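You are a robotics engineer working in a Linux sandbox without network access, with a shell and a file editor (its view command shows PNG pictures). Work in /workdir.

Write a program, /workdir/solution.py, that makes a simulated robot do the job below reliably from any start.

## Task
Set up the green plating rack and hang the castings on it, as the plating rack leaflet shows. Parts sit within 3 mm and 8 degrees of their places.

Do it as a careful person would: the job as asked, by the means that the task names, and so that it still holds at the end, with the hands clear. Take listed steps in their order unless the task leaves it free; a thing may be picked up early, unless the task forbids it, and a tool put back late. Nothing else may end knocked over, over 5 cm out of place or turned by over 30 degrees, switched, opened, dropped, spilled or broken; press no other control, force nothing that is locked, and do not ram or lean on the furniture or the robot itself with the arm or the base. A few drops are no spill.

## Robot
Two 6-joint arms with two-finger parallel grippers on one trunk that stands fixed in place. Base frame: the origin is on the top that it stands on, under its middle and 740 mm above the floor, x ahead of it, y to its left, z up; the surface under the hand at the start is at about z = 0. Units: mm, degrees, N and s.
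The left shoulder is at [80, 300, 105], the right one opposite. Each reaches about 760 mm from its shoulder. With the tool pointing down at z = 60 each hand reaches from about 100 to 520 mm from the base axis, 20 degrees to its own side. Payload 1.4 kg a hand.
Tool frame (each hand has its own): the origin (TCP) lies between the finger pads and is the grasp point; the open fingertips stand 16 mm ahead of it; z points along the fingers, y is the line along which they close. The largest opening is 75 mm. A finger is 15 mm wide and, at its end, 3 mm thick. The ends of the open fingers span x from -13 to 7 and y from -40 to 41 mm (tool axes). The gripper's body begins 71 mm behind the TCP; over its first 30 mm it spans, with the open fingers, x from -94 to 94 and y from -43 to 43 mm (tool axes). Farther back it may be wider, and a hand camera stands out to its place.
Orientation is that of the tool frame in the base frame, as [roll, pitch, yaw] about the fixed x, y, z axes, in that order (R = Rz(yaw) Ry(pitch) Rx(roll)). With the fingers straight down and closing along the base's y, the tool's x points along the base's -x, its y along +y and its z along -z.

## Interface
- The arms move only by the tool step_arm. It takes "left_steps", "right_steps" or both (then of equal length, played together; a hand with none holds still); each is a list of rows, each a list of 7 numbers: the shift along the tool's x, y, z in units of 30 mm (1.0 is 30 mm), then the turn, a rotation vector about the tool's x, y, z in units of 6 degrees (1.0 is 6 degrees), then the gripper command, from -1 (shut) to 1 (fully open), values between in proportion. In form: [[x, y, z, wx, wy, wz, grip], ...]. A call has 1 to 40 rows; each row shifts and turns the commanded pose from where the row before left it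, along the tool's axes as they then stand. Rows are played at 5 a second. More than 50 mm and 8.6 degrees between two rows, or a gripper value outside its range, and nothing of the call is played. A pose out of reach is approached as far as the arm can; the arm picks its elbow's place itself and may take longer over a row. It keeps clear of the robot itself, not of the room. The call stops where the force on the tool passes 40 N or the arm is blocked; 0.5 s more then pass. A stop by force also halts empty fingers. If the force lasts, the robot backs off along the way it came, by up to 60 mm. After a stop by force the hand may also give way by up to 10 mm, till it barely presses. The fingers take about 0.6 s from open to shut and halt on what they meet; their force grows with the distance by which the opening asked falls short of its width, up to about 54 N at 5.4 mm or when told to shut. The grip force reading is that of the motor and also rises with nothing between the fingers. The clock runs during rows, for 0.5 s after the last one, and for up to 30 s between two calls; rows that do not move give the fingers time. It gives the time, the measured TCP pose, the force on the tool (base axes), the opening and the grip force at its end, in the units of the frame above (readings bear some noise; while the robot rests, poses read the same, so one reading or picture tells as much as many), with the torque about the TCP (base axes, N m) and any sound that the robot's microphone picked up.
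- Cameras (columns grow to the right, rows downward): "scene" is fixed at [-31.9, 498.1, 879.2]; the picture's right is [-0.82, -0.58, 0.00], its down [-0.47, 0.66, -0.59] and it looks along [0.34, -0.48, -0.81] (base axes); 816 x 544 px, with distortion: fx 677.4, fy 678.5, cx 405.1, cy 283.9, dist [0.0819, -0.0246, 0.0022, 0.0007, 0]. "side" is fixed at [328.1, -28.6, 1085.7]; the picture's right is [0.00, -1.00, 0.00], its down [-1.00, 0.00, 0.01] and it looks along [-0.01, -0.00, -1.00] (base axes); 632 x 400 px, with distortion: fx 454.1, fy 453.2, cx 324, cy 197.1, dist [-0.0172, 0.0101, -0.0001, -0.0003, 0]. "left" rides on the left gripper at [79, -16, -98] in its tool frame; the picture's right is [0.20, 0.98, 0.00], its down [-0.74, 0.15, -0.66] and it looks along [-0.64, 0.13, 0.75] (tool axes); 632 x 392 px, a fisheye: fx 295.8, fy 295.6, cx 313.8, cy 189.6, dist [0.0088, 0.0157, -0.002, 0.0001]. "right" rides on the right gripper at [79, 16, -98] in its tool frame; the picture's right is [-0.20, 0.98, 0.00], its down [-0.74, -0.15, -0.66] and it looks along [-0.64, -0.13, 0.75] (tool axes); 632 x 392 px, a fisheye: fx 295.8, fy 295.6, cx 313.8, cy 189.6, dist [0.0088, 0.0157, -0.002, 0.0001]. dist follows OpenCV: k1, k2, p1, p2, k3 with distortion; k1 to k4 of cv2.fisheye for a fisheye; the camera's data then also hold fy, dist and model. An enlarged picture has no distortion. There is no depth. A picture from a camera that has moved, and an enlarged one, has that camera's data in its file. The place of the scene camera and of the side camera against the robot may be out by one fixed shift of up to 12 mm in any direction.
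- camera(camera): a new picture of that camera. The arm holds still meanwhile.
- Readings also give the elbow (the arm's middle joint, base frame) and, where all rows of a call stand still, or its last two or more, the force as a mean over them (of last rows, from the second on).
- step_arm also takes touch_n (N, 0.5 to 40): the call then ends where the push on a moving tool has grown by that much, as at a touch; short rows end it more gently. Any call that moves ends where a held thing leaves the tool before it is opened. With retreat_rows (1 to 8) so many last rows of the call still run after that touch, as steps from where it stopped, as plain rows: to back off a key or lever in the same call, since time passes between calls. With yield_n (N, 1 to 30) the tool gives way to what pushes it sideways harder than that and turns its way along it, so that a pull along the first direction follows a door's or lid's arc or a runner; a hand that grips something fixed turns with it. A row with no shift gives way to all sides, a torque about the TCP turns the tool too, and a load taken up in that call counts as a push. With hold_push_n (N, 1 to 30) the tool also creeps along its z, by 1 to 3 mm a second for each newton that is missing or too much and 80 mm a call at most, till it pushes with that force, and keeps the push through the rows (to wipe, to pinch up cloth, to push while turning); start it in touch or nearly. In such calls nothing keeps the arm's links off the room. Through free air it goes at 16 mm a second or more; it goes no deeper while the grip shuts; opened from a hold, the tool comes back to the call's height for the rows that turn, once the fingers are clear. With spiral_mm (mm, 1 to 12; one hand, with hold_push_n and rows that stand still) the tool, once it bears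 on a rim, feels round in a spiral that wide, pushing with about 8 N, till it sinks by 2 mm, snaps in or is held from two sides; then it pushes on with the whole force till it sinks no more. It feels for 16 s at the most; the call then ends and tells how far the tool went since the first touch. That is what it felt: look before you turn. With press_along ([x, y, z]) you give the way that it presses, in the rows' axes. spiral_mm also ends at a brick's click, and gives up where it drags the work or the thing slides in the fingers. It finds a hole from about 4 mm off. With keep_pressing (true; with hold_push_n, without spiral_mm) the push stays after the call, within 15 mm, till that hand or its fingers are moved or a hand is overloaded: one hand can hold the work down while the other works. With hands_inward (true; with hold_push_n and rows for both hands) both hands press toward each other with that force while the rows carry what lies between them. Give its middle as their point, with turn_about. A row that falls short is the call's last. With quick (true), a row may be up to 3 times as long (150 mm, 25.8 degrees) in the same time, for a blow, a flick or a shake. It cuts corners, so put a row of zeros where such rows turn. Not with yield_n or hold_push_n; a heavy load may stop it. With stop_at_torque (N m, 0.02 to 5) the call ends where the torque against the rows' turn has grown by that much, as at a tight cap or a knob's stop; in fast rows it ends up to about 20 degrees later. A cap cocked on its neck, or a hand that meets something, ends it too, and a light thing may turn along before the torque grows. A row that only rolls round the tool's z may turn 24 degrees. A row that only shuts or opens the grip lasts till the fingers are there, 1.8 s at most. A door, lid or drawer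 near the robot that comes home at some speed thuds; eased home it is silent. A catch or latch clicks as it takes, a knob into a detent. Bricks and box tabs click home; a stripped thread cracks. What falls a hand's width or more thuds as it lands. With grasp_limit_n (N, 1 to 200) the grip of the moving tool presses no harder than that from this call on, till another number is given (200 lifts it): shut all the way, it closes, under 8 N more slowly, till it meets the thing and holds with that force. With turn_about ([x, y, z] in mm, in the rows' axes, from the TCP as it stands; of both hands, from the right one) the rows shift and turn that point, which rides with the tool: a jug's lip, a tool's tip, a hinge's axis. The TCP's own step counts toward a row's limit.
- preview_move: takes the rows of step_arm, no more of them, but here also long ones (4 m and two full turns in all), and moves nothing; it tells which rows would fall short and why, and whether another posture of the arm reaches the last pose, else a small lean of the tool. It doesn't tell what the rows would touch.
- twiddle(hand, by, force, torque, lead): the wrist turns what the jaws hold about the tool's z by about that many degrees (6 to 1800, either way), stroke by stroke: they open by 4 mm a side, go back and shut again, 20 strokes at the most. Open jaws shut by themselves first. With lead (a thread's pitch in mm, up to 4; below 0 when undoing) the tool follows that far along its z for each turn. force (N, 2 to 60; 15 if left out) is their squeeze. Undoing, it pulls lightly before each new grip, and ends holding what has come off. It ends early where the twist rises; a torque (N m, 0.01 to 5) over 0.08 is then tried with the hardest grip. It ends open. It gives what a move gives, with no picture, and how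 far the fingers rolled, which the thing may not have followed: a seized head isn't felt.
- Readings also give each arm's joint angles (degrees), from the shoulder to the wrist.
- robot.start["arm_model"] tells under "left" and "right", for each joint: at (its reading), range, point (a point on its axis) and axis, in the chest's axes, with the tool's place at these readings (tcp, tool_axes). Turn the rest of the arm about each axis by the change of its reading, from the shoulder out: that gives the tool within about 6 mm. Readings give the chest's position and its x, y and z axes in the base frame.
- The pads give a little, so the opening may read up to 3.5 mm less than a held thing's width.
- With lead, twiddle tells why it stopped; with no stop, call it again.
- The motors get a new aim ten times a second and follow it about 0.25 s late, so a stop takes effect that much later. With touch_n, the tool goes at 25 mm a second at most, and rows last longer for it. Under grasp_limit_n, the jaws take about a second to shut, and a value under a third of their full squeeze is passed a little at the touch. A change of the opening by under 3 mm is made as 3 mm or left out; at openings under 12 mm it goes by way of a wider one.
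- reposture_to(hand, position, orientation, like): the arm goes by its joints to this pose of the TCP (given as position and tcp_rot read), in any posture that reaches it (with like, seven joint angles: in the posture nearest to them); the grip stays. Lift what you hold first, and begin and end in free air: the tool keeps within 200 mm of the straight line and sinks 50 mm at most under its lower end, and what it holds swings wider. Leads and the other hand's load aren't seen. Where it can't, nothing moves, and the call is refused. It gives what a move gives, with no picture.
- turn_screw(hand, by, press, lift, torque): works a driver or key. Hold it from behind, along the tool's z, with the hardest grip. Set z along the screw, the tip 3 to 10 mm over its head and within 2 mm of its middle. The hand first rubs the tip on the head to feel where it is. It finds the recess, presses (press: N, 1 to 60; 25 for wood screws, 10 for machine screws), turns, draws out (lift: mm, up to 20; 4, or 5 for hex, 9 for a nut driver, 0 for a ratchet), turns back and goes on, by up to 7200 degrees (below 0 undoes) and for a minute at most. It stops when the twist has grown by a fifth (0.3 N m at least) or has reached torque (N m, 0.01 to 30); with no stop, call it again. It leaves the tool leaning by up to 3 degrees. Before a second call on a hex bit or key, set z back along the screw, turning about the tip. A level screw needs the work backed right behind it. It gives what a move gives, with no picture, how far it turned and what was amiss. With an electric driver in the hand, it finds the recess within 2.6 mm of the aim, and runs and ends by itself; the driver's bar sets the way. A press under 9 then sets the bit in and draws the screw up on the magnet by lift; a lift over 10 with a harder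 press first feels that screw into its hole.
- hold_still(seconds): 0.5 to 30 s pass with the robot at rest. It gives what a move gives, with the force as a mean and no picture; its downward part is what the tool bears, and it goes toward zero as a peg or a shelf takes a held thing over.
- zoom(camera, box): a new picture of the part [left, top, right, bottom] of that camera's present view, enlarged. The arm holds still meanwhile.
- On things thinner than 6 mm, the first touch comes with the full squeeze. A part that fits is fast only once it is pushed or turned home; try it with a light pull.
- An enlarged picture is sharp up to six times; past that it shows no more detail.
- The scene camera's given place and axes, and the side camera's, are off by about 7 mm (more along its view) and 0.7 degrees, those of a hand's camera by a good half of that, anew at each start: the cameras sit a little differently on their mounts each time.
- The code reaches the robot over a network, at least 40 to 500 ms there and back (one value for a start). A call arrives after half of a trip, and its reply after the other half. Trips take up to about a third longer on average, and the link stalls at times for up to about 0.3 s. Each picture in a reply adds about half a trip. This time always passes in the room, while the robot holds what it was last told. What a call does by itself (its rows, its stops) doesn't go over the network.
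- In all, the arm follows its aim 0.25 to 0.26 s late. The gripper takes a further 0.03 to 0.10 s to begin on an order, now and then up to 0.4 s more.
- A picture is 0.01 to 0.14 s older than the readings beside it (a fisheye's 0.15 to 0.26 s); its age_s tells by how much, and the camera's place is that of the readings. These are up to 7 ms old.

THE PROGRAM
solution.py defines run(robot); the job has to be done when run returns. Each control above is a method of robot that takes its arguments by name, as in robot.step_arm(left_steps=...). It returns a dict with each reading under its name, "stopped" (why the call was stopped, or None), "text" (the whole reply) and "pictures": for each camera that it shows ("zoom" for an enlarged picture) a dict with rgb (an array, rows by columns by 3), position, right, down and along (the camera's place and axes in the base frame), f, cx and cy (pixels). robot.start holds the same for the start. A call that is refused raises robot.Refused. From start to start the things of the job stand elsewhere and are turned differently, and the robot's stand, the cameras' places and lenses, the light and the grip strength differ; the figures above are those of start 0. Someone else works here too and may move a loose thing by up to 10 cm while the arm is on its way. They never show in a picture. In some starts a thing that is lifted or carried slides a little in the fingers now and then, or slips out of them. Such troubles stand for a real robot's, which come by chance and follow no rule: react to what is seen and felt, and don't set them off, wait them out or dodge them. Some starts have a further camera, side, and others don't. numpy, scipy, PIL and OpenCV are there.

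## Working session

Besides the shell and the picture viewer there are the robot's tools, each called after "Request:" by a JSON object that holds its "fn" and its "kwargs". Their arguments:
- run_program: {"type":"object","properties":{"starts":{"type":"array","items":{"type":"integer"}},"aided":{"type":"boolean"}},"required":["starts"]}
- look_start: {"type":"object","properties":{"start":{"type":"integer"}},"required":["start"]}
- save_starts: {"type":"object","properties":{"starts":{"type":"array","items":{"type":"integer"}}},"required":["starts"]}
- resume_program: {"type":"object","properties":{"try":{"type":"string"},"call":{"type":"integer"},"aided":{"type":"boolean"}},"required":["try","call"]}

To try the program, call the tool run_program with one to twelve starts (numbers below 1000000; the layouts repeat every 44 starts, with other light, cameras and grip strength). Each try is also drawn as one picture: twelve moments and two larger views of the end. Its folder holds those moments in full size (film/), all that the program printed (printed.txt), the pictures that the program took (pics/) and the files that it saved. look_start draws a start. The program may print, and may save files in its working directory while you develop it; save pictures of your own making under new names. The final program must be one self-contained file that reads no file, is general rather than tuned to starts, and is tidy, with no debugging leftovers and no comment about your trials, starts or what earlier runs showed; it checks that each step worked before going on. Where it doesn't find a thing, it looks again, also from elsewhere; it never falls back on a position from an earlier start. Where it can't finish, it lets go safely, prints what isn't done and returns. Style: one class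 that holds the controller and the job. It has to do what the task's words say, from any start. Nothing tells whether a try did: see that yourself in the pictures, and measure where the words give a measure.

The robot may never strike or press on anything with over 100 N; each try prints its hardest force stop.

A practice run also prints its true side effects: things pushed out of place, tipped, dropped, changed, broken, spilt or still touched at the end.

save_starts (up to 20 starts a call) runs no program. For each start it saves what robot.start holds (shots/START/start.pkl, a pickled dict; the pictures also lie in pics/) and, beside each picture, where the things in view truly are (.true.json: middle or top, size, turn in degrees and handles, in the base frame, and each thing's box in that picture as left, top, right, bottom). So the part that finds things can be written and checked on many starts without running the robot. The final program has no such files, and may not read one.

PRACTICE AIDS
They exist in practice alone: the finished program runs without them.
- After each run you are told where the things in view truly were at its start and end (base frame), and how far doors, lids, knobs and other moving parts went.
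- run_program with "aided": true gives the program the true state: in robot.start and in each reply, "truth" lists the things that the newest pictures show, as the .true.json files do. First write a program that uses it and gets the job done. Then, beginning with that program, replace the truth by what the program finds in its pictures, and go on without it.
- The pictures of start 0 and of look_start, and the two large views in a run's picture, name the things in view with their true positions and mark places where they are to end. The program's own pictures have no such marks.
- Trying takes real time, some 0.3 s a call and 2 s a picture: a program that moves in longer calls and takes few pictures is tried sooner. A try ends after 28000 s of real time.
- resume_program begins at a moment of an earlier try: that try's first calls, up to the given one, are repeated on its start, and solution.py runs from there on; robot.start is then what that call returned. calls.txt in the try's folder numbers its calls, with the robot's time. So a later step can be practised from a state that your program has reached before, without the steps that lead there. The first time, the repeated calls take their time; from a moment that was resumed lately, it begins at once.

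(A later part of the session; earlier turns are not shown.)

```bash
cd /workdir && cat src/p2.py
```

```text
# ---------------------------------------------------------------- fitting shapes to pictures
# A view is a picture without distortion: rgb, f, centre, the camera's pose, and a mask of what the robot hides.

EDGE_STRENGTH = {'green': .03, 'copper': .035, 'gold': .035, 'silver': .014, 'pale': .02, 'dark': .03}
BLEED = 1.  # pixels by which blur and glare may make a whole outline fatter or thinner
GOOD_SCORE = {'green': .5, 'copper': .42, 'gold': .45, 'silver': .42}


def pixels(view, local):
    return local[..., :2] / np.maximum(local[..., 2:], 1) * view.f + view.centre


def project(view, points):
    return pixels(view, apply(inv(view.pose), points))


def ground(view, pixel, height):
    """Where the ray through a pixel is at that height."""
    ray = view.pose[:3, :3] @ np.r_[pixel - view.centre, view.f]
    return view.pose[:3, 3] + ray * (height - view.pose[2, 3]) / min(ray[2], -1e-3)


def sample(image, at, outside=0):
    return cv2.remap(image, at.astype(np.float32), None, cv2.INTER_LINEAR, borderValue=outside)


def clipped(hull, level):
    """The part of a hull in which `level`, given at its corners, is positive."""
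    keep = level > 0
    if keep.all() or not keep.any():
        return hull[keep]
    shares = level[keep] / (level[keep] - level[~keep, None])
    return np.unique(np.vstack([hull[keep], *(hull[keep] + (hull[~keep, None] - hull[keep]) * shares[..., None])]), axis=0)


def paint(view, hulls, pose=np.eye(4), mask=None, before=None):
    """Marks the pixels that these hulls cover, optionally only with what is nearer than the point `before`."""
    mask = np.zeros(view.rgb.shape[:2], np.uint8) if mask is None else mask
    limit = np.array([0, 0, 1e5]) if before is None else apply(inv(view.pose), before)
    for hull in apply(inv(view.pose) @ pose, hulls):
        hull = clipped(hull, hull[:, 2] - 15)
        hull = clipped(hull, (limit - hull) @ limit)
        if len(hull):
            cv2.fillConvexPoly(mask, cv2.convexHull((8 * pixels(view, hull)).round().astype(np.int32)), 1, cv2.LINE_8, 3)
    return mask


def grown(mask, by):
    return cv2.dilate(mask, np.ones((2 * int(by) + 1,) * 2, np.uint8))


def tint(view, colour):
    """A picture that is the brighter the more a pixel has of this colour."""
    if colour not in view.cache:
        red, green, blue = cv2.split(cv2.GaussianBlur(view.rgb.astype(np.float32), (0, 0), .9))
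        if colour == 'green':
            value = (green - np.maximum(red, blue)) / (green + 30)
        elif colour in ('copper', 'gold'):
            value = (red - blue) / (red + blue + 25)
        elif colour == 'silver':
            value = np.log(red + green + blue + 90) + 2 * (blue - red) / (red + blue + 100)
        else:
            value = np.log(red + green + blue + 90) * (-1 if colour == 'dark' else 1)
        view.cache[colour] = value
    return view.cache[colour]


def colour_response(view, colour, at, normals):
    """How well the picture shows, at each pixel in `at`, an edge of that colour with that row's normal (1: just)."""
    if ('slope', colour) not in view.cache:
        value = tint(view, colour) / (-8 * EDGE_STRENGTH[colour])
        view.cache['slope', colour] = np.dstack([cv2.Sobel(value, -1, 1, 0), cv2.Sobel(value, -1, 0, 1)])
    slope = sample(view.cache['slope', colour], at)
    nx, ny = normals.astype(np.float32).T[:, :, None]
    across, along = slope[..., 0] * nx + slope[..., 1] * ny, slope[..., 1] * nx - slope[..., 0] * ny
    return (abs(across) if colour == 'silver' else across) - .8 * abs(along)


def edge_response(view, shape, points, at, normals):
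    """The same for the edges at these points of a shape."""
    response, bare = colour_response(view, shape.colour, at, normals), points[:, 0] < shape.coloured_from
    if bare.any():
        response[bare] = colour_response(view, 'silver', at[bare], normals[bare])
    return response


def outline(view, shape, pose, hidden):
    """The visible points of a shape's outline: in its own frame, as pixels, with their outward normals."""
    to_camera = inv(view.pose) @ pose
    edges = np.vstack([shape.edges, shape.edges])
    rays = unit(edges[:, :3] - inv(to_camera)[:3, 3])
    normals = unit(np.cross(edges[:, 3:6], rays)) * np.repeat([[1], [-1]], len(shape.edges), 0)
    keep = np.ones(len(edges), bool)
    for limit in (edges[:, 6:9], edges[:, 9:12]):
        glancing = shape.sheen * (edges[:, 12] > .4) * ((rays * limit).sum(1) > 0)
        keep &= (normals * limit).sum(1) >= glancing
    points = (edges[:, :3] + normals * edges[:, 12:])[keep]
    normals = unit(normals[keep] @ to_camera[:2, :3].T)
    local = apply(to_camera, points)
    at = pixels(view, local)
    keep = np.nonzero((local[:, 2] > 20) & (at > 5).all(1) & (at < np.subtract(hidden.shape[::-1], 6)).all(1))[0]
    covered = paint(view, shape.hulls, pose, hidden.copy())
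    for step in (1.7, 3.5):
        probe = (at[keep] + step * normals[keep]).round().astype(int)
        keep = keep[covered[probe[:, 1], probe[:, 0]] == 0]
    return points[keep], at[keep], normals[keep]


def sensitivity(view, pose, points, normals):
    """How far each point's pixel moves along its normal for a small motion of the shape."""
    to_camera = inv(view.pose) @ pose
    local = apply(to_camera, points)
    rows = np.c_[normals, -(normals * local[:, :2]).sum(1) / local[:, 2]] * view.f / local[:, 2:] @ to_camera[:3, :3]
    return np.c_[rows, np.radians(np.cross(points, rows))]


def slide(view, shape, pose, cov, hidden):
    """Moves a pose, within what its covariance allows, by the shift in the picture that suits its outline best."""
    points, at, normals = outline(view, shape, pose, hidden)
    if len(points) < 12:
        return 0., pose
    moves = sensitivity(view, pose, np.tile(points.mean(0), (2, 1)), np.eye(2))
    blur = moves @ cov @ moves.T + np.eye(2)
    reach = np.minimum(np.ceil(1.5 * np.sqrt(np.diag(blur))), 45)
    shifts = 2 * np.mgrid[-reach[0]:reach[0] + 1, -reach[1]:reach[1] + 1].transpose(1, 2, 0)
    some = slice(None, None, 1 + len(at) // 160)
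    motions = cov @ moves.T @ inv(blur) @ shifts.reshape(-1, 2).T
    moved = np.dstack([sensitivity(view, pose, points[some], np.tile(axis, (len(at[some]), 1))).astype(np.float32)
                       @ motions.astype(np.float32) for axis in np.eye(2)])
    response = edge_response(view, shape, points[some], at[some, None].astype(np.float32) + moved, normals[some])
    score = cv2.GaussianBlur(np.clip(response, 0, 1.5).mean(0).reshape(shifts.shape[:2]), (0, 0), .8)
    score = score * np.exp(-.03 * (shifts @ inv(blur) * shifts).sum(-1))
    return score.max(), pose @ frame(*motions[:, score.argmax()])


def nearest_edges(view, shape, points, at, normals, reach):
    """For each outline pixel, how far along its normal the likeliest edge lies, and whether there is one."""
    steps = np.arange(-reach - 1., reach + 2)
    response = edge_response(view, shape, points, at[:, None] + steps[:, None] * normals[:, None], normals)
    before, here, after = response[:, :-2], response[:, 1:-1], response[:, 2:]
    merit = ((here >= before) & (here > after) & (here > 1)) * np.sqrt(abs(here)) * np.exp(-(steps[1:-1] / reach) ** 2)
    best = np.arange(len(at)), merit.argmax(1)
    bend = np.minimum(before[best] - 2 * here[best] + after[best], -1e-6)
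    return steps[1:-1][best[1]] + np.clip((before[best] - after[best]) / (2 * bend), -.5, .5), merit[best] > 0


def fit(view, shape, guess, cov, hidden, reaches=(12, 9, 7, 5, 4, 3), start=None):
    """Fits a shape's pose to a view.  The score is the share of its visible outline that lies on an edge."""
    pose = slide(view, shape, guess, cov, hidden)[1] if start is None else start
    prior = information = inv(cov)
    for reach in reaches:
        points, at, normals = outline(view, shape, pose, hidden)
        count = len(points)
        if count < 12:
            return Bag(pose=guess, cov=cov, score=0., count=count)
        offsets, found = nearest_edges(view, shape, points, at, normals, reach)
        points, normals, targets = points[found], normals[found], (at + offsets[:, None] * normals)[found]
        for _ in range(3):
            misses = ((targets - project(view, apply(pose, points))) * normals).sum(1)
            weights = (3 / reach) ** 2 / (1 + (4 * misses / reach) ** 2) / 2
            rows = sensitivity(view, pose, points, normals)
            rows -= weights @ rows / (weights.sum() + BLEED ** -2)
            information = rows.T @ (rows * weights[:, None]) + prior
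            pull = rows.T @ (weights * misses) - prior @ twist(inv(guess) @ pose)
            pose = pose @ frame(*np.linalg.solve(information, pull))
    return Bag(pose=pose, cov=inv(information), score=(abs(misses) < 1.5).sum() / count, count=count)


def best_fit(view, shape, guesses, sigmas, hidden):
    """The best fit from several guesses, each uncertain by `sigmas` in upright axes."""
    starts = []
    for guess in guesses:
        cov = spread(sigmas, inv(guess) @ frame(*guess[:3, 3]))
        starts.append((*slide(view, shape, guess, cov, hidden), guess, cov))
    starts.sort(key=lambda start: -start[0])
    fits = [fit(view, shape, guess, cov, hidden, start=pose) for _, pose, guess, cov in starts[:4]]
    return max(fits, key=lambda found: found.score * found.count / (found.count + 30))


def likeliest(fits, colour):
    """The first of these fits unless a later one is clearly better; None if none is good."""
    best = Bag(score=-1.)
    for found in fits:
        if found.score > best.score + .12 or found.score > GOOD_SCORE[colour] > best.score:
            best = found
        if best.score > GOOD_SCORE[colour] + .12:
            break
    return best if best.score > GOOD_SCORE[colour] else None


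def support(view, shape, pose, hidden):
    """How strongly the picture shows a shape's outline just where it is."""
    points, at, normals = outline(view, shape, pose, hidden)
    if len(at) < 8:
        return 0.
    near = at[:, None] + np.arange(-1.5, 1.6)[:, None] * normals[:, None]
    return np.clip(edge_response(view, shape, points, near, normals).max(1), 0, 2).mean()


def stands_out(view, shape, pose, hidden):
    """Whether a shape has more of its colour than what is around it.  A silver outline alone also fits a hole."""
    body = paint(view, shape.hulls, pose)
    inside, around = (tint(view, shape.colour)[mask > hidden] for mask in (body, grown(body, 7) - grown(body, 2)))
    return min(len(inside), len(around)) > 10 and np.percentile(inside, 70) - np.percentile(around, 70) > .05


def changes(view, before):
    """The pixels that differ from an earlier view by more than a shadow; the views' `marks` are the same four points."""
    new, warp = tint(view, 'pale'), cv2.getPerspectiveTransform(before.marks, view.marks)
    old = cv2.warpPerspective(tint(before, 'pale'), warp, new.shape[::-1], borderMode=cv2.BORDER_REPLICATE)
    shift = cv2.phaseCorrelate(*(image - cv2.blur(image, (9, 9)) for image in (old, new)))[0]
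    change = new - ndimage.shift(old, np.clip(shift[::-1], -2, 2), order=1, mode='nearest')
    return (change > .08) | (change < -.3)


def filled(view, shape, pose, hidden, pixel_mask):
    """How much more of a mask lies within a shape's outline than around it."""
    body = paint(view, shape.hulls, pose)
    inside, around = (pixel_mask[mask > hidden] for mask in (body, grown(body, 7) - grown(body, 2)))
    return (inside.sum() + 30) / (len(inside) + 60) - around.sum() / (len(around) + 60)


def bar_ends_show(view, pose, hidden):
    """Whether the green goes as far as a bar's ends and no farther.  Its outline also fits one prong along."""
    for middle in (-142, -89, 89, 142):
        at = project(view, apply(pose, np.linspace([0, middle - 14, 6], [0, middle + 14, 6], 12)))[None]
        green = sample(tint(view, 'green'), at)[sample(hidden, at, 1) == 0]
        if len(green) > 5 and (np.median(green) > .1) != (abs(middle) < 100):
            return False
    return True


def rack_guesses(view):
    """Level poses at which the rack's frame covers the most green."""
    blur = 4 * view.f / max(250, norm(view.pose[:3, 3] - [350, 0, 100]))
    green = cv2.resize((tint(view, 'green') > .12).astype(np.uint8), None, fx=.5, fy=.5)
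    green = cv2.morphologyEx(green, cv2.MORPH_TOPHAT, np.ones((2 * int(2.5 * blur) + 1,) * 2, np.uint8))
    nearness = np.pad(np.exp(-np.square(cv2.distanceTransform(1 - green, cv2.DIST_L2, 3) / blur)), 1)
    places = np.mgrid[150:600:9., -500:500:9., 0:1].reshape(3, -1).T
    to_camera, guesses = inv(view.pose), []
    for yaw in range(0, 360, 6):
        points = apply(to_camera @ frame(rz=yaw), SHAPES['frame'].balls[::7, :3])
        at = pixels(view, points + (places @ to_camera[:3, :3].T)[:, None]) / 2 + 1.5
        at = np.clip(at, 0, np.subtract(nearness.shape[::-1], 1)).astype(int)
        score = nearness[at[..., 1], at[..., 0]].mean(1)
        guesses.append((score.max(), frame(*places[score.argmax()], rz=yaw)))
    return [pose for _, pose in sorted(guesses, key=lambda guess: -guess[0])[:4]]


def table_and_clutter(view):
    """The pixels that show the bare table, something light or coloured on it, and plain surfaces of another colour."""
    smooth = cv2.GaussianBlur(np.dstack([tint(view, 'pale'), 4 * tint(view, 'copper'), tint(view, 'green')]), (0, 0), 1.)
    slope = np.sqrt((cv2.Sobel(smooth, -1, 1, 0) ** 2 + cv2.Sobel(smooth, -1, 0, 1) ** 2).sum(-1)) / 8
    near = (paint(view, [CORNERS * [180, 380, 0] + [270, 0, 0]]) > 0) & (view.hidden == 0)
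    calm = (slope < max(.011, 1.8 * np.median(slope[near]))) & (view.hidden == 0)
    off = smooth - np.median(smooth[near & calm], 0)
    light, colour = off[..., 0], norm(off[..., 1:], axis=-1)
    labels, count = ndimage.label(ndimage.binary_opening(calm & (colour < .13) & (abs(light) < .42), np.ones((5, 5))))
    typical = np.bincount(labels[(light > -.15) & (colour < .06)], minlength=count + 1)
    table = (typical > 80) & (typical > .25 * np.bincount(labels.ravel()))
    bare = ndimage.binary_dilation(table[labels] & (labels > 0), iterations=2)
    return bare, ~bare & ((light > -.1) | (colour > .1) & (light > -.35)), calm & (colour > .1)


def blobs(view, mask, height):
    """The patches of a mask as they would lie at that height: middle, heading, length, width and mean colour."""
    count, labels, stats, _ = cv2.connectedComponentsWithStats(
        cv2.morphologyEx(mask.astype(np.uint8), cv2.MORPH_CLOSE, np.ones((3, 3), np.uint8)))
    for label in range(1, count):
        if stats[label, cv2.CC_STAT_AREA] < 20:
            continue
        rows, columns = np.nonzero(labels == label)
        rays = np.c_[np.c_[columns, rows] - view.centre, np.full(len(rows), view.f)] @ view.pose[:3, :3].T
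        if (unit(rays)[:, 2] > -.3).any():
            continue
        spots = view.pose[:2, 3] + rays[:, :2] * (height - view.pose[2, 3]) / rays[:, 2:]
        middle, sides, angle = cv2.minAreaRect(spots.astype(np.float32))
        yield Bag(middle=np.r_[middle, height], heading=angle + 90 * (sides[1] > sides[0]), length=max(sides),
                  width=min(sides), rgb=view.rgb[rows, columns].mean(0))
```

```bash
cd /workdir && ./w.sh 28.10 60 100 150 | head -50; ls shots/10 shots/10/pics; python3 -c "
import cv2,numpy as np,glob
a=cv2.imread(glob.glob('shots/10/pics/*scene.png')[0]);b=cv2.imread(glob.glob('shots/10/pics/*side.png')[0]);b=cv2.resize(b,None,fx=544/400,fy=544/400)
cv2.imwrite('m.png',np.hstack([a,b]))"
```

```text
[60] fit#41 identify medium hoop v39side .77 n120 [344.8 -154.8 14.9 172.3]
[60] travel left
[61] travel right
[65] fit#42 identify ring v42scene .92 n110 [230.6 -97.5 11.7 155.8]
[65] fit#43 identify hook v42scene .16 n148 [238.7 -83.5 5.8 -171.3]
[68] fit#44 find_tray tray .08 n110 [560.7 568.8 .1 47.6]
[70] travel left
[71] travel right
[77] fit#45 identify medium hoop .17 n105 [432.6 -164.8 15.9 32.2]
[80] fit#46 identify medium hoop v55scene .74 n104 [426.5 -170.8 14.4 171.8]
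[80] travel left
[81] travel right
[87] fit#47 identify medium hoop .75 n116 [392.1 -155.1 15 -5.3]
[87] travel left
[88] travel right
[95] plan bar
[95] -> left [356 285 9.] grasp [0 62 13 120 120 -15.] via False 4.1
[95] pick left bar 
[95] travel right
[97] travel left
[99] fit#48 part cbar .91 n228 [349.6 286.5 10.6 90.6]
[99] CORRECT left [294 285 23.] [6 -1.4 -1.5] [3.8 -1.3 -.3]
[99] is [350.0, 270.0, 9.0, .0, 0]
shots/10:
pics
start.pkl

shots/10/pics:
000_left.json
000_left.png
000_left.true.json
000_right.json
000_right.png
000_right.true.json
000_scene.json
000_scene.png
000_scene.true.json
000_side.json
000_side.png
000_side.true.json
```

View /workdir/m.png

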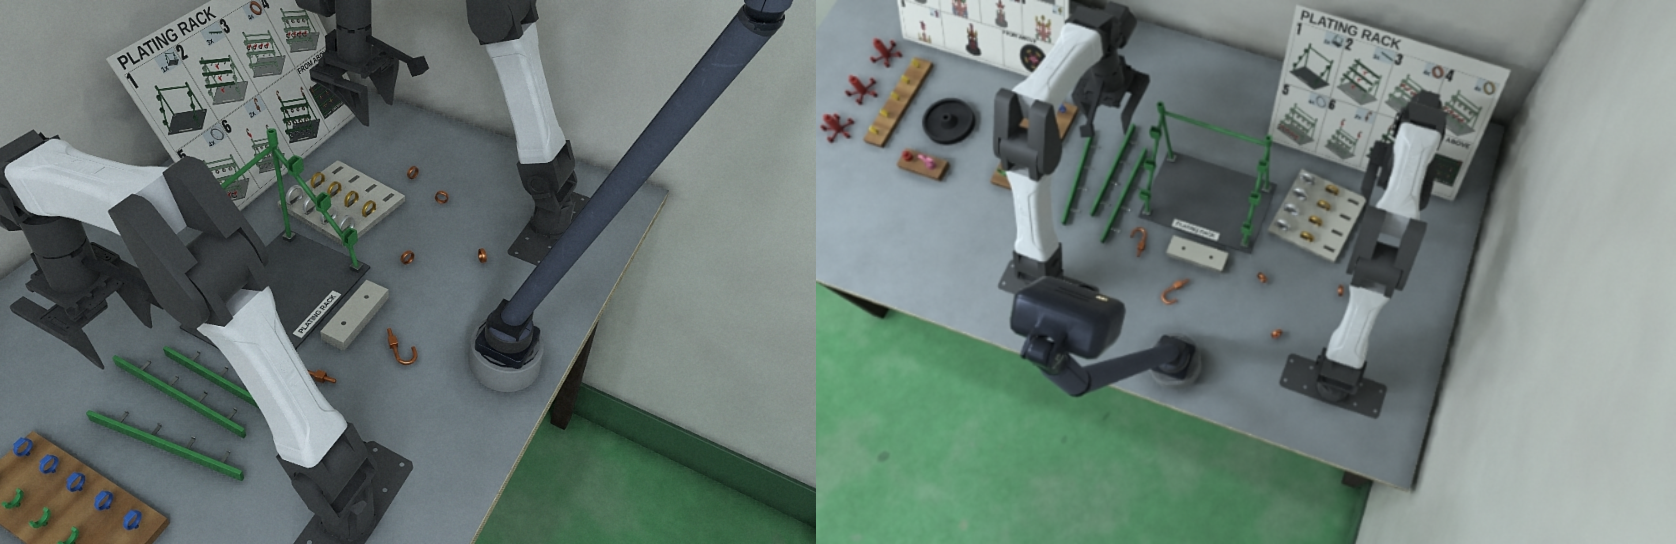

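```bash
cd /workdir && ./w.sh 28.10 40 60 150 | tail -25; sed -n 1,110p src/p4.py
```

```text
[43] travel left
[45] fit#21 gauged_view green v25scene .98 n375 [8.67 -17.07 -5.13 -.42 .14 .08]
[46] fit#22 gauged_view green v26side .98 n601 [-2.23 -1.97 6.12 .27 -.03 -.77]
[46] survey
[46] travel right
[49] fit#23 check_rack frame v27scene .98 n344 [.29 -.01 -.02 0 .01 .03]
[49] fit#24 check_rack frame v28side .93 n565 [.01 1.05 -.03 -.01 -.01 -.08]
[50] fit#25 identify ring v29scene .93 n110 [337.2 -286.6 11.7 166.2]
[50] fit#26 identify hook v29scene .19 n147 [346.8 -278.3 6 -171.7]
[51] fit#27 identify ring v30scene .99 n119 [258.4 -254 12.3 108.7]
[51] fit#28 identify hook v30scene .22 n143 [258.5 -235.1 5.9 -13.1]
[52] fit#29 identify ring v31scene 1.00 n88 [131.1 -163.5 11.6 45.3]
[52] fit#30 identify hook v31scene .14 n147 [131.7 -165.3 6.6 -145.8]
[53] fit#31 identify ring v32scene .21 n119 [237 181.6 11.9 170.9]
[53] fit#32 identify hook v32scene .36 n118 [246.3 191.4 6.5 -77.]
[54] fit#33 identify ring v33scene .19 n113 [237.1 172.6 3.5 97.3]
[54] fit#34 identify hook v33scene .99 n112 [211.9 159 6.2 96.9]
[55] fit#35 identify medium hoop v34scene .78 n117 [466.1 -175.5 14.8 -8.1]
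[56] fit#36 identify bar v35side .99 n236 [316.5 348.9 8.9 99.4]
[57] fit#37 identify bar v36side .97 n236 [355.6 285.4 9 90.9]
[58] fit#38 identify bar v37side .99 n226 [308.1 238.9 8.9 90.3]
[59] fit#39 identify ring v38side .34 n96 [159.8 52.6 11.7 33.1]
[59] fit#40 identify hook v38side .92 n165 [159.5 55.9 6.1 -133.]
[60] fit#41 identify medium hoop v39side .77 n120 [344.8 -154.8 14.9 172.3]
[60] travel left
    # ------------------------------------------------------------ looking

    def camera_pose(self, name):
        if name in self.fixed:
            return self.fixed[name]
        arm = self.arms[name == 'right']
        return self.tool_pose(arm) @ arm.mount

    def raw_pixels(self, name, points):
        """Where points lie in a camera's own, distorted picture, and which of them are inside it."""
        lens, local = self.lenses[name], apply(inv(self.camera_pose(name)), points)
        local[:, 2] = np.maximum(local[:, 2], norm(local[:, :2], axis=1) / (1.1 if name in self.fixed else 5))
        matrix = np.array([[lens['f'], 0, lens['cx']], [0, lens.get('fy', lens['f']), lens['cy']], [0, 0, 1.]])
        dist = np.array(lens.get('dist', np.zeros(5)), float)
        model = cv2.fisheye if len(dist) == 4 else cv2
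        at = model.projectPoints(local[:, None], np.zeros(3), np.zeros(3), matrix, dist)[0][:, 0]
        return at, ((at > 0) & (at < lens['rgb'].shape[1::-1])).all(1)

    def take_view(self, name, middle, size, focal_limit=np.inf):
        """An enlarged picture of that part of the camera's own."""
        whole = np.array(self.lenses[name]['rgb'].shape[1::-1])
        largest = whole if name in self.fixed else whole[[1, 1]]
        size = largest * np.clip((size / largest).max(), whole[0] / 6 / largest[0], 1)
        corner = np.clip(middle - size / 2, 0, whole - size)
        picture = self.robot.zoom(camera=name, box=[int(v) for v in (*corner, *(corner + size))])['pictures']['zoom']
        scale = min(1., focal_limit / picture['f'])
        view = Bag(name=name, rgb=cv2.resize(picture['rgb'], None, fx=scale, fy=scale, interpolation=cv2.INTER_AREA),
                   f=picture['f'] * scale, centre=(np.array([picture['cx'], picture['cy']]) + .5) * scale - .5,
                   pose=self.camera_pose(name), cache={})
        view.hidden = self.robot_mask(view)
        return view

    def robot_mask(self, view, postures=None):
        """What the robot covers in a view, as it stands or with these arms, joint readings and tool poses."""
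        postures = postures or [(arm, arm.q, self.tool_pose(arm)) for arm in self.arms]
        balls = np.vstack([MAST] + [self.body_balls(arm, q, tool, 0, 0) for arm, q, tool in postures if arm.name != view.name])
        balls = balls[(balls[:, 3] > 15) & (apply(inv(view.pose), balls[:, :3])[:, 2] > balls[:, 3])]
        mask = paint(view, balls[:, None, :3] + balls[:, None, 3:] * 1.15 * unit([*CORNERS, *np.eye(3), *-np.eye(3)]))
        for arm, _, tool in postures:
            mask |= grown(paint(view, hand_shape(arm.opening).hulls, tool), 1.5 + view.f / norm((tool - view.pose)[:3, 3]))
        return mask

    def look_at(self, name, points, margin, detail=5):
        """A view of these points and so many mm around them, with at most `detail` pixels a mm."""
        at, inside = self.raw_pixels(name, points)
        if not inside.any():
            inside[:] = True
        distance = np.median(norm(np.asarray(points)[inside] - self.camera_pose(name)[:3, 3], axis=1))
        low, high = at[inside].min(0), at[inside].max(0)
        return self.take_view(name, (low + high) / 2, high - low + 2 * margin * self.lenses[name]['f'] / distance,
                              detail * distance)

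    def wide_views(self, name):
        width, height = self.lenses[name]['rgb'].shape[1::-1]
        middles = [width / 2] if name in self.fixed else [.37 * width, .63 * width]
        return [self.take_view(name, np.array([x, height / 2]), np.array([width, height])) for x in middles]

    def masked(self, view, *shown, margin=2):
        """What the robot and the known things, other than the tray and those `shown`, cover in a view."""
        mask = np.zeros_like(view.hidden)
        for thing in self.things:
            if thing.kind != 'tray' and all(thing is not x for x in shown):
                paint(view, SHAPES[thing.kind].hulls, thing.pose, mask)
        return grown(mask, margin) | view.hidden

    def masked_for(self, view, part):
        """What hides a part in a view, or would be taken for it."""
        mask, colour = np.zeros_like(view.hidden), SHAPES[part.kind].colour
        for thing in self.things:
            if thing is not part:
                shape = SHAPES[thing.kind]
                alike = colour == shape.colour or {colour, shape.colour} == {'copper', 'gold'}
                paint(view, shape.hulls, thing.pose, mask, None if alike else part.pose[:3, 3])
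        return grown(mask, 2) | view.hidden

    def carry_along(self):
        """Brings up to date the poses of the rack, of what is on it and of what the hands hold."""
        self.rack.pose = frame(*self.errors[-3:-1], rz=self.errors[-1])
        for thing in self.things:
            if thing.seat:
                thing.pose = self.rack.pose @ thing.on_rack
        for arm in self.arms:
            if arm.held:
                arm.held.pose = self.tool_pose(arm) @ arm.hold

    # ------------------------------------------------------------ the rack as a gauge

    def doubt_rack(self, shift, turn):
        self.errors_cov[-3:, -3:] += np.diag(np.square([shift, shift, turn]))

    def move_rack_to(self, pose):
        self.errors[-3:] = *pose[:2, 3], heading(pose)
        self.doubt_rack(8, 2)
        self.carry_along()

    def find_rack(self):
        """Looks for the frame anywhere on the table."""
        for left, right in ((75, 0), (30, 0), (75, 50)):
            self.park(self.arms[0], left)
            self.park(self.arms[1], right)
            for name in self.fixed:
                wide = self.wide_views(name)[0]
                guesses = rack_guesses(wide)
                view = self.look_at(name, apply(guesses[0], SHAPES['frame'].balls[:, :3]), 40)
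                found = best_fit(view, SHAPES['frame'], guesses, [9, 9, 9, .7, .7, 4], view.hidden)
                if found.score > .5 and found.count > 300:
                    self.move_rack_to(found.pose)
                    return
        raise Setback('the rack is not to be seen')
```

```bash
cd /workdir && grep -n "MAP_\|tray\|TRAY" src/p1.py src/p3.py src/p5.py | cut -c1-190; cat dv.py | head -70; cat ed.py; cat t.py; cat src/over.txt | head -40
```

```text
src/p1.py:128:          'tray': union([brick([-80, -76, 0], [80, 76, 12])], 'pale')}
src/p3.py:77:TRAY_SLOTS = [(kind, frame(x, y, 5 + RADIUS[kind])) for kind, y in (('medium hoop', -3.8), ('large hoop', 52.2))
src/p3.py:101:MAP_LOW, MAP_HIGH, MAP_CELL = np.array([-40, -800]), np.array([800, 800]), 4
src/p3.py:102:MAP_CELLS = np.mgrid[MAP_LOW[0]:MAP_HIGH[0]:MAP_CELL, MAP_LOW[1]:MAP_HIGH[1]:MAP_CELL, 0:1][..., 0].transpose(1, 2, 0)
src/p3.py:106:    return tuple(np.clip((points[:, :2] - MAP_LOW) / MAP_CELL + .5, 0, np.subtract(MAP_CELLS.shape[:2], 1)).astype(int).T)
src/p3.py:137:        self.clutter_depth = np.full((MAP_HIGH - MAP_LOW) // MAP_CELL, -200., np.float32)
import pickle,json,glob,time,sys
_src=''.join(open(f).read() for f in sorted(glob.glob('/workdir/src/p*.py')));open('/tmp/all.py','w').write(_src);exec(compile(_src,'/tmp/all.py','exec'))
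np.set_printoptions(suppress=True,linewidth=200,precision=2)
def mkview(p,C=None,k=1):
    if C is None:
        R=np.array([p['right'],p['down'],p['along']]).T;u,_,v=np.linalg.svd(R);C=frame(*p['position']);C[:3,:3]=u@v
    rgb=p['rgb'] if k==1 else cv2.resize(p['rgb'],None,fx=k,fy=k,interpolation=cv2.INTER_AREA)
    return Bag(rgb=rgb,f=p['f']*k,centre=(np.array([p['cx'],p['cy']])+.5)*k-.5,pose=C,cache={},hidden=np.zeros(rgb.shape[:2],np.uint8))
def over(v,items,size=420,crop=True,hidden=None,txt=''):
    hd=v.hidden if hidden is None else hidden
    U=[outline(v,s,T,hd)[1] for s,T in items];h,w=v.rgb.shape[:2];lo=np.zeros(2);n=max(h,w)
    if crop and items:
        a=np.clip(project(v,apply(items[0][1],items[0][0].hulls.reshape(-1,3))),0,[w,h]);n=min(n,np.ptp(a,axis=0).max()*1.35+16);lo=(a.min(0)+a.max(0)-n)/2
    z=size/n;g=(255*(v.rgb[...,::-1]/255.)**.7).astype(np.uint8);g[...,0][hd>0]=g[...,0][hd>0]*.7+60
    im=cv2.warpAffine(g,np.array([[z,0,-z*lo[0]],[0,z,-z*lo[1]]]),(size,size if crop and items else int(h*z)),flags=cv2.INTER_CUBIC)
    for u in U:
        for x in u: cv2.circle(im,tuple(((x-lo)*z*8).round().astype(int)),6,(255,0,255),-1,16,3)
    cv2.putText(im,txt,(2,12),0,.42,(0,255,255));return im
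def tile(ims,n):
    h=max(i.shape[0] for i in ims);w=max(i.shape[1] for i in ims);M=np.zeros((h*((len(ims)+n-1)//n),w*n,3),np.uint8)
    for k,i in enumerate(ims): M[k//n*h:k//n*h+i.shape[0],k%n*w:k%n*w+i.shape[1]]=i
    return M
def show(ims,n=4): cv2.imwrite('/workdir/m.png',tile(ims,n))
def rpyT(p,r): T=frame(*p);T[:3,:3]=Rotation.from_euler('xyz',r,degrees=True).as_matrix();return T
def undist(p,f=None,size=None,c=None):
    K=np.array([[p['f'],0,p['cx']],[0,p['fy'],p['cy']],[0,0,1]]);f=f or p['f'];size=size or p['rgb'].shape[1::-1];c=c or (p['cx'],p['cy'])
    N=np.array([[f,0,c[0]],[0,f,c[1]],[0,0,1.]]);D=np.array(p['dist'],float)
    m=(cv2.fisheye if len(D)==4 else cv2).initUndistortRectifyMap(K,D,np.eye(3),N,size,cv2.CV_32FC1)
    return dict(p,rgb=cv2.remap(p['rgb'],*m,cv2.INTER_CUBIC),f=f,cx=c[0],cy=c[1])
def bundle(build,P,sig,obs,iters=4,reach=4):
    """obs: Bag(v,T,T0,cov); shape parameters refined by comparing outlines"""
    from scipy.spatial import cKDTree
    P=np.array(P,float);P0=P.copy()
    for it in range(iters):
        S=build(P);Ss=[build(P+.3*e) for e in np.eye(len(P))];H=np.diag(1/np.square(sig));g=H@(P0-P);sc=[]
        for o in obs:
            r=fit(o.v,S,o.T0,o.cov,o.v.hidden,start=o.T,reaches=(7,5,4,3));o.T=r.pose;sc.append(r.score)
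            X,u,m=outline(o.v,S,o.T,o.v.hidden);d,ok=nearest_edges(o.v,S.colour,u,m,reach);X,u,m,d=X[ok],u[ok],m[ok],d[ok]
            A=[]
            for s in Ss:
                _,u2,m2=outline(o.v,s,o.T,o.v.hidden);k=cKDTree(np.c_[u2,5*m2]).query(np.c_[u,5*m])[1];A.append(np.clip(((u2[k]-u)*m2[k]).sum(1),-3,3)/.3)
            A=np.array(A).T;B=sensitivity(o.v,o.T,X,m);w=1/(1+(d/1.5)**2)/2;Pi=inv(o.cov)
            Hb=inv(B.T@(B*w[:,None])+Pi);C=A.T@(B*w[:,None]);H+=A.T@(A*w[:,None])-C@Hb@C.T;g+=A.T@(w*d)-C@Hb@(B.T@(w*d)-Pi@twist(inv(o.T0)@o.T))
        P+=np.linalg.solve(H,g)*.8;print(it,round(np.mean(sc),3),P)
    return P
import glob
def rep(a,b,n=1):
    hit=[f for f in glob.glob('/workdir/src/*') if a in open(f).read()]
    assert len(hit)==1,(len(hit),a[:70]);s=open(hit[0]).read();assert n==0 or s.count(a)==n,(s.count(a),a[:70]);open(hit[0],'w').write(s.replace(a,b))
def span(a,z,b):
    hit=[f for f in glob.glob('/workdir/src/p*') if a in open(f).read()];assert len(hit)==1,(len(hit),a[:70])
    s=open(hit[0]).read();assert s.count(a)==1,a;i=s.index(a);j=s.index(z,i+1) if z else len(s);open(hit[0],'w').write(s[:i]+b+s[j:])
NOSIDE=False;MAXBAD=14;ATTEMPTS=8
def main(j):
    j.run()
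def over(v,items,size=420,crop=True,hidden=None,txt=''):
    hd=v.hidden if hidden is None else hidden
    U=[outline(v,s,T,hd)[1] for s,T in items];h,w=v.rgb.shape[:2];lo=np.zeros(2);n=max(h,w)
    if crop and items:
        a=np.clip(project(v,apply(items[0][1],items[0][0].hulls.reshape(-1,3))),0,[w,h]);n=min(n,np.ptp(a,axis=0).max()*1.35+16);lo=(a.min(0)+a.max(0)-n)/2
    z=size/n;g=(255*(v.rgb[...,::-1]/255.)**.7).astype(np.uint8);g[...,0][hd>0]=g[...,0][hd>0]*.7+60
    im=cv2.warpAffine(g,np.array([[z,0,-z*lo[0]],[0,z,-z*lo[1]]]),(size,size if crop and items else int(h*z)),flags=cv2.INTER_CUBIC)
    for u in U:
        for x in u: cv2.circle(im,tuple(((x-lo)*z*8).round().astype(int)),6,(255,0,255),-1,16,3)
    cv2.putText(im,txt,(2,12),0,.42,(0,255,255));return im
def tile(ims,n):
    h=max(i.shape[0] for i in ims);w=max(i.shape[1] for i in ims);M=np.zeros((h*((len(ims)+n-1)//n),w*n,3),np.uint8)
    for k,i in enumerate(ims): M[k//n*h:k//n*h+i.shape[0],k%n*w:k%n*w+i.shape[1]]=i
    return M
```

```bash
cd /workdir && cat > tg.py <<'E'
from v import *
def tray_guesses(view, hidden):
    """Level poses at which the tray covers a patch that is lighter than what is around it on all sides."""
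    at = project(view, MAP_CELLS + [0, 0, 12])
    seen = np.float32((sample(hidden, at, 1) == 0) & (MAP_CELLS[..., 0] > 30))
    light = sample(tint(view, 'pale'), at)
    light = np.clip(light - np.median(light[(seen > 0) & (norm(MAP_CELLS - [250, 0, 0], axis=-1) < 350)]), 0, .3) * seen
    cells, guesses = np.mgrid[-33:34, -33:34, 0:1][..., 0].transpose(1, 2, 0) * MAP_CELL, []
    def mean(area, unseen):
        area = np.float32(area) / area.sum()
        return (cv2.filter2D(light, -1, area) + .15 * unseen) / (cv2.filter2D(seen, -1, area) + .15)
    for yaw in range(0, 90, 5):
        x, y, _ = apply(frame(rz=-yaw), cells).transpose(2, 0, 1)
        steps = [mean((abs(out - 64) < 12) & (abs(along) < 76), 0.) - mean((abs(out - 92) < 12) & (abs(along) < 76), .1)
                 for out, along in ((x, y), (-x, y), (y, x), (-y, x))]
        score = np.sum(steps, 0) + np.min(steps, 0)
        guesses.append(score)
    scores = np.array(guesses)
    best = scores.max(0)
    peaks = np.argwhere(best == ndimage.maximum_filter(best, 25))
    peaks = sorted(map(tuple, peaks), key=lambda cell: -best[cell])[:3]
    return [(best[cell], frame(*MAP_CELLS[cell], rz=5 * scores.argmax(0)[cell])) for cell in peaks]
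def truth(n):
    P={}
    for f in glob.glob(f'shots/{n}/pics/*.true.json'):
        J=json.load(open(f));J=J if isinstance(J,list) else J.get('things',J)
        for t in J: P[t['name']]=t
    return P
if __name__=='__main__':
    print(list(truth(10).items())[:3], list(truth(10)))
E
python3 tg.py; cat tr.py; sed -n 120,175p src/p3.py; cat fake.py | head -60
```

```text
[('plating rack frame', {'name': 'plating rack frame', 'centre': [350.0, 65.0, 108.0], 'size': [250.0, 170.0, 215.0], 'yaw': -90.0, 'tilt': 0, 'foot_top_z': [0.0, 215.0], 'box': [-6, -151, 233, 436]}), ('pronged bar', {'name': 'pronged bar', 'centre': [313.0, 334.0, 9.0], 'size': [231.0, 28.0, 18.0], 'yaw': 8.0, 'tilt': 0, 'foot_top_z': [0.0, 18.0], 'box': [340, -156, 511, 153]}), ('cast ring', {'name': 'cast ring', 'centre': [325.0, -290.0, 12.0], 'size': [23.0, 7.0, 23.0], 'yaw': 76.0, 'tilt': 0, 'foot_top_z': [0.0, 23.0]})] ['plating rack frame', 'pronged bar', 'cast ring', 'cast medium hoop', 'cast large hoop']
import json,glob,numpy as np
def truth(s):
    T=[]
    for f in sorted(glob.glob(f'shots/{s}/pics/*.true.json')):
        for t in json.load(open(f))['things']:
            if not any(t['name']==u['name'] and t['centre']==u['centre'] for u in T): T.append(t)
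    return T
if __name__=='__main__':
  for s in range(0,32):
    T=truth(s);o=[f"{s}{'S' if glob.glob(f'shots/{s}/pics/*side.png') else ' '}"]
    for n,k in(('plating rack frame','R'),('pronged bar','B'),('cast ring','r')):
        o.append(k+' '.join(f"({t['centre'][0]:.0f},{t['centre'][1]:.0f},{t['yaw']:.0f}{'F' if t['foot_top_z'][1]<10 else ''})" for t in T if t['name']==n))
    H=[t for t in T if 'hoop' in t['name']];c=np.mean([t['centre'] for t in H],0)
    L=np.mean([t['centre'] for t in H if 'large' in t['name']],0)-c
    o.append(f"H{len(H)}({c[0]:.0f},{c[1]:.0f},{np.degrees(np.arctan2(L[1],L[0]))-90:.0f})")
    print(' '.join(o))
        self.lenses = dict(robot.start['pictures'])
        self.fixed = {name: self.given_pose(lens) for name, lens in self.lenses.items() if name in ('scene', 'side')}
        size = len(ARM_GUESS)
        self.arms = [self.new_arm('left', 1, slice(0, size)), self.new_arm('right', -1, slice(size, 2 * size))]
        self.read(robot.start)
        self.errors = np.r_[ARM_GUESS, ARM_GUESS, 0, 0, 0]  # those of both arms, then the rack's x, y and heading
        self.errors_cov = np.diag(np.square(np.r_[ARM_SIGMAS, ARM_SIGMAS, 15, 15, 2]))
        self.seats = seats()
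        self.rack = Bag(kind='frame', pose=np.eye(4), seat=None)
        self.things = []
        self.tries = []
        self.empty_places = []
        self.set_aside = []
        self.busy = None
        self.in_doubt = True
        self.overviews = []
        self.backdrops = {}
        self.clutter_depth = np.full((MAP_HIGH - MAP_LOW) // MAP_CELL, -200., np.float32)
        self.clutter_tall = np.zeros(self.clutter_depth.shape, bool)
        self.open_table = np.zeros(self.clutter_depth.shape, bool)
        self.walls = ConvexHull(HOME_GROUND).equations
        self.arm_room = 30.

    @staticmethod
    def given_pose(lens):
        pose = frame(*lens['position'])
        pose[:3, :3] = Rotation.from_matrix(np.array([lens['right'], lens['down'], lens['along']]).T).as_matrix()
        return pose

    def new_arm(self, name, side, part):
        start = self.robot.start
        tool = frame(*start[name + '_position'])
        tool[:3, :3] = Rotation.from_euler('xyz', start[name + '_tcp_rot'], degrees=True).as_matrix()
        q = angles_for(side, tool)
        return Bag(name=name, side=side, part=part, q=q, aim=q.copy(), play=np.zeros(6), grip=75., opening=75.,
                   mount=inv(tool) @ self.given_pose(self.lenses[name]), mount_cov=spread([2.2, 2.2, 4.5, .2, .2, .3]),
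                   trim=np.eye(4), lag=LAG_GUESS, lag_cov=np.diag(np.square(LAG_SIGMAS)), told=None,
                   held=None, hold=None, first_hold=None, width=0., in_step=False, way_out=[], body_room=12., bumps=[])

    # ------------------------------------------------------------ moving an arm

    def read(self, reply):
        for arm in self.arms:
            arm.told = [float(angle) for angle in reply[arm.name + '_joint angles']]
            q = (np.delete(arm.told, 2) - [0, 0, 0, 0, 90, 0]) * [-arm.side, 1, 1, 1, -arm.side, -arm.side]
            frames = chain(arm.side, q)
            rows = jacobian(frames, frames[-1, :3, 3])[:3]
            q += rows.T @ np.linalg.solve(rows @ rows.T + np.eye(3), reply[arm.name + '_position'] - frames[-1, :3, 3])
            arm.play = np.clip(arm.play + np.where(abs(q - arm.q) > .08, q - arm.q, 0) / .18, -1, 1)
            arm.q, arm.opening = q, reply[arm.name + '_gripper_width']

    def tool_pose(self, arm, q=None, errors=None):
        """Where the tool truly is, now or at the joint readings q."""
        q, play = (arm.q, arm.play) if q is None else (q, 0)
        own = (self.errors if errors is None else errors)[arm.part]
        true = q + own[:6] + own[6:12] * gravity(chain(arm.side, q)) + own[12:18] * play
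"""fake.py start[m]... : planning-only run on a saved layout (m: co-worker moves rack/tray)"""
from v import *
import dv
OUT=[]
dv.print=lambda *a:OUT.append(' '.join(map(str,a)))
class Rb:
    class Refused(Exception): pass
class Fake(PlatingRackJob):
    def drive(s,arm,path,pace=30.,free=True): arm.q=np.clip(path[-1],LOWEST,HIGHEST);arm.opening=arm.width if arm.held else arm.grip;s.n+=1;s.carry_along()
    def settle(s,arm,t,*a): s.drive(arm,[s.solve(arm,t)])
    def set_grip(s,arm,o): arm.grip=arm.opening=o
    def get_in_step(s,*a,**k): pass
    def holds_well(s,arm): return True
    def sight_part(s,arm,t,near,d):
        if d: t.pose=frame(*s.rng.normal(0,[1.5,1.5,0]))@t.pose
        return True
    def sight_held(s,*a): s.carry_along()
    def sight_rack(s,*a): s.carry_along()
    def lift(s,arm):
        super().lift(arm)
        if arm.held.kind in RADIUS: arm.hold=frame(*s.rng.normal(0,[1.5,0,1.5]))@arm.hold
    def sight_at_rack(s,arm,t,*a): s.carry_along();return True
    def touch_down(s,arm,t): s.glide(arm,[t]);OUT.append('via '+arm.held.kind[0]);return 0
    def survey(s): s.in_doubt=False;s.park(s.arms[0],75);s.park(s.arms[1],0)
    def review(s): [s.uncover_rack(a) for a in s.arms]
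    def plan(s,seat):
        t=time.time();p=super().plan(seat)
        if p and p.cost>=TIGHT: OUT.append('T '+seat.kind[0])
        if time.time()-t>25: OUT.append('slow '+seat.kind[0])
        if not p: pickle.dump((vars(s)|{'robot':0},seat),open(f'/tmp/fk{s.tag}.pkl','wb'));raise KeyError(f'NOPLAN {[x is seat for x in s.seats].index(True)}')
        return p
    def hang_casting(s,arm,place):
        if arm.held.kind[0]=='l' and abs(place[1,3])>50:
            t=place@inv(arm.hold);P=hand_shape(36.).edges;P=np.c_[apply(t,P[:,:3]),P[:,12]]
            d=next((d for d in range(8) if min(gap_to(SHAPES['frame'],np.eye(4),P+[d,0,z,0],9) for z in (1,5,10))<.5),9)
            if d<4: OUT.append(f'{arm.name[0]}{place[1,3]:.0f} roll{np.degrees(np.arcsin(t[2,1])):.0f} d{d}')
        return super().hang_casting(arm,place)
    def recover(s):
        s.bad+=1
        if s.bad>7: pickle.dump((vars(s)|{'robot':0},None),open(f'/tmp/fk{s.tag}.pkl','wb'));raise KeyError('BAD')
        super().recover()
def state(tag):
    j=object.__new__(Fake);st,seat=pickle.load(open(f'/tmp/fk{tag}.pkl','rb'));vars(j).update(st);j.robot=Rb();return j,seat
def make(tag):
    n=int(tag.rstrip('mnf'));r=Rb();r.start=pickle.load(open(f'shots/{n}/start.pkl','rb'));j=Fake(r);j.tag=tag;j.n=j.bad=0;j.rng=g=np.random.default_rng([n,*map(ord,tag)]);T={}
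    for p in glob.glob(f'shots/{n}/**/*.true.json',recursive=True):
        J=json.load(open(p))
        for t in (J if isinstance(J,list) else J['things']): T[t['name'],tuple(t['centre'])]=t
    for t in T.values():
        k=next(k for k in('frame',*PARTS) if t['name'].endswith(k));P=frame(*t['centre'],rz=t['yaw']+90)
        if k=='frame': j.errors[-3:]=*P[:2,3],heading(P);j.things.insert(0,j.rack)
        else: j.note(k,P@frame(11*(k=='bar'),ry=90*(k=='ring' and P[2,3]<6)))
    j.carry_along();m=np.mean([t.pose[:3,3] for t in j.loose('medium hoop')],0);l=np.mean([t.pose[:3,3] for t in j.loose('large hoop')],0)
    j.note('tray',frame(*m[:2],rz=np.degrees(np.arctan2(*(l-m)[1::-1]))-90)@frame(0,3.8));H=[]
    for name in j.fixed:
        p=j.lenses[name];K=np.array([[p['f'],0,p['cx']],[0,p['fy'],p['cy']],[0,0,1]]);v=mkview(dict(p,rgb=cv2.undistort(p['rgb'],K,np.array(p['dist']))));v.name=name;v.hidden=j.robot_mask(v)
        f=fit(v,SHAPES['frame'],j.rack.pose,spread([8,8,10,.6,.6,.6],inv(j.rack.pose)@v.pose),v.hidden);v.pose=j.rack.pose@inv(f.pose)@v.pose
        v.bare,v.taken,v.plain=table_and_clutter(v);v.known=v.hidden.copy();j.overviews.append(v)
    j.map_clutter()
    for v in j.overviews:
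```

```bash
cd /workdir && cat > tg2.py <<'E'
from tg import *
import fake
for n in range(32):
    j=fake.make(str(n));tray=j.loose('tray')[0].pose;o=[f'{n}:']
    j.things=[j.rack]
    for v in j.overviews:
        t=time.time();h=j.masked(v);G=tray_guesses(v,h)
        at=project(v,apply(tray,np.mgrid[-76:77:8.,-72:73:8.,12:13].reshape(3,-1).T))
        vis=(sample(h,at[None],1)==0).mean()
        k=[i for i,(s,p) in enumerate(G) if norm((p-tray)[:2,3])<25]
        o.append(f"{v.name[:2]} vis{vis:.1f} "+(f"#{k[0]} {G[k[0]][0]:.2f} d{norm((G[k[0]][1]-tray)[:2,3]):.0f} a{(heading(G[k[0]][1])-heading(tray)+45)%90-45:.0f}" if k else 'MISS')+f" other {max(s for i,(s,p) in enumerate(G) if i not in k):.2f}")
    print(' | '.join(o),flush=True)
print(time.time()-t)
E
python3 tg2.py
```

```text
0: | sc vis0.9 #0 0.55 d3 a3 other 0.40 | si vis0.9 #0 0.56 d3 a-2 other 0.45
1: | sc vis1.0 #0 0.59 d7 a2 other 0.42 | si vis0.7 MISS other 0.41
2: | sc vis1.0 #0 0.66 d3 a2 other 0.44 | si vis0.9 #0 0.60 d8 a2 other 0.43
3: | sc vis0.9 #0 0.61 d6 a3 other 0.57 | si vis1.0 #0 0.63 d2 a3 other 0.53
4: | sc vis1.0 #1 0.59 d2 a3 other 0.62 | si vis1.0 #0 0.68 d2 a3 other 0.39
5: | sc vis0.9 #0 0.53 d5 a1 other 0.42 | si vis1.0 MISS other 0.40
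6: | sc vis0.8 #0 0.61 d8 a0 other 0.34 | si vis0.9 #0 0.50 d5 a0 other 0.44
7: | sc vis0.9 #0 0.50 d8 a-2 other 0.35 | si vis0.9 #1 0.38 d8 a-2 other 0.39
8: | sc vis0.9 #1 0.56 d4 a-1 other 0.59 | si vis1.0 #0 0.63 d1 a-1 other 0.55
9: | sc vis1.0 #0 0.56 d1 a2 other 0.44 | si vis0.9 #2 0.36 d9 a7 other 0.44
10: | sc vis0.8 #0 0.46 d4 a3 other 0.40 | si vis1.0 #0 0.54 d0 a-2 other 0.49
11: | sc vis0.9 #0 0.55 d4 a2 other 0.29 | si vis0.9 #0 0.48 d3 a2 other 0.33
12: | sc vis0.7 #0 0.60 d1 a0 other 0.40 | si vis1.0 #0 0.65 d4 a0 other 0.39
13: | sc vis0.8 #0 0.52 d6 a2 other 0.44 | si vis1.0 #0 0.57 d4 a2 other 0.41
14: | sc vis0.9 #0 0.55 d8 a3 other 0.45 | si vis1.0 #0 0.60 d4 a-2 other 0.49
15: | sc vis1.0 #0 0.65 d3 a0 other 0.42 | si vis1.0 #0 0.61 d7 a0 other 0.45
16: | sc vis0.9 #0 0.62 d3 a0 other 0.44 | si vis1.0 #0 0.72 d7 a0 other 0.42
17: | sc vis1.0 #1 0.55 d7 a1 other 0.56 | si vis1.0 #0 0.60 d4 a1 other 0.46
18: | sc vis0.8 #0 0.59 d3 a-0 other 0.57 | si vis0.6 MISS other 0.46
19: | sc vis0.9 #0 0.71 d4 a0 other 0.61 | si vis1.0 #0 0.74 d4 a0 other 0.55
20: | sc vis0.9 #0 0.55 d4 a-1 other 0.44 | si vis1.0 #0 0.64 d2 a-1 other 0.38
21: | sc vis1.0 #0 0.60 d4 a-1 other 0.42 | si vis1.0 #0 0.72 d4 a-1 other 0.46
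22: | sc vis0.8 MISS other 0.54 | si vis1.0 #0 0.65 d7 a0 other 0.39
23: | sc vis0.9 #1 0.39 d6 a0 other 0.45 | si vis0.9 MISS other 0.44
24: | sc vis0.8 #0 0.45 d6 a0 other 0.37 | si vis0.9 #0 0.55 d6 a-5 other 0.43
25: | sc vis0.9 #0 0.62 d2 a0 other 0.42 | si vis1.0 #0 0.63 d2 a0 other 0.51
26: | sc vis1.0 #0 0.64 d6 a4 other 0.38 | si vis1.0 #0 0.66 d6 a-1 other 0.45
27: | sc vis0.9 #0 0.58 d4 a0 other 0.42 | si vis1.0 #0 0.61 d5 a0 other 0.48
28: | sc vis1.0 #0 0.58 d6 a-3 other 0.45 | si vis0.9 #1 0.50 d6 a2 other 0.52
29: | sc vis0.9 #0 0.51 d2 a-1 other 0.31 | si vis1.0 #0 0.62 d2 a-1 other 0.42
30: | sc vis0.9 #0 0.61 d6 a0 other 0.52 | si vis1.0 #0 0.66 d6 a0 other 0.51
31: | sc vis0.8 #1 0.49 d4 a-0 other 0.51 | si vis1.0 #1 0.46 d6 a5 other 0.54
1.2374615669250488
```

```bash
cd /workdir && cat > tg3.py <<'E'
from v import *
import fake,os
if not os.path.exists('/tmp/tg.pkl'):
    L=[]
    for n in range(32):
        j=fake.make(str(n));tray=j.loose('tray')[0].pose;j.things=[j.rack]
        for v in j.overviews: L.append((n,dict(name=v.name,rgb=v.rgb,f=v.f,centre=v.centre,pose=v.pose,hidden=j.masked(v)),tray,j.walls))
    pickle.dump(L,open('/tmp/tg.pkl','wb'))
L=pickle.load(open('/tmp/tg.pkl','rb'))
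ims=[]
for n,v,tray,walls in L:
    v=Bag(**v,cache={})
    if (n,v.name[:2]) in [(1,'si'),(5,'si'),(18,'si'),(22,'sc'),(23,'si'),(9,'si'),(7,'si'),(31,'si')]:
        at=project(v,MAP_CELLS[:170,30:260]+[0,0,12]);im=sample(v.rgb[...,::-1].copy(),at);im[sample(v.hidden,at,1)>0]//=3
        ims.append(cv2.resize(im[::-1,::-1],None,fx=1.7,fy=1.7))
show(ims,4)
E
python3 tg3.py
```

```text
(no output)
```

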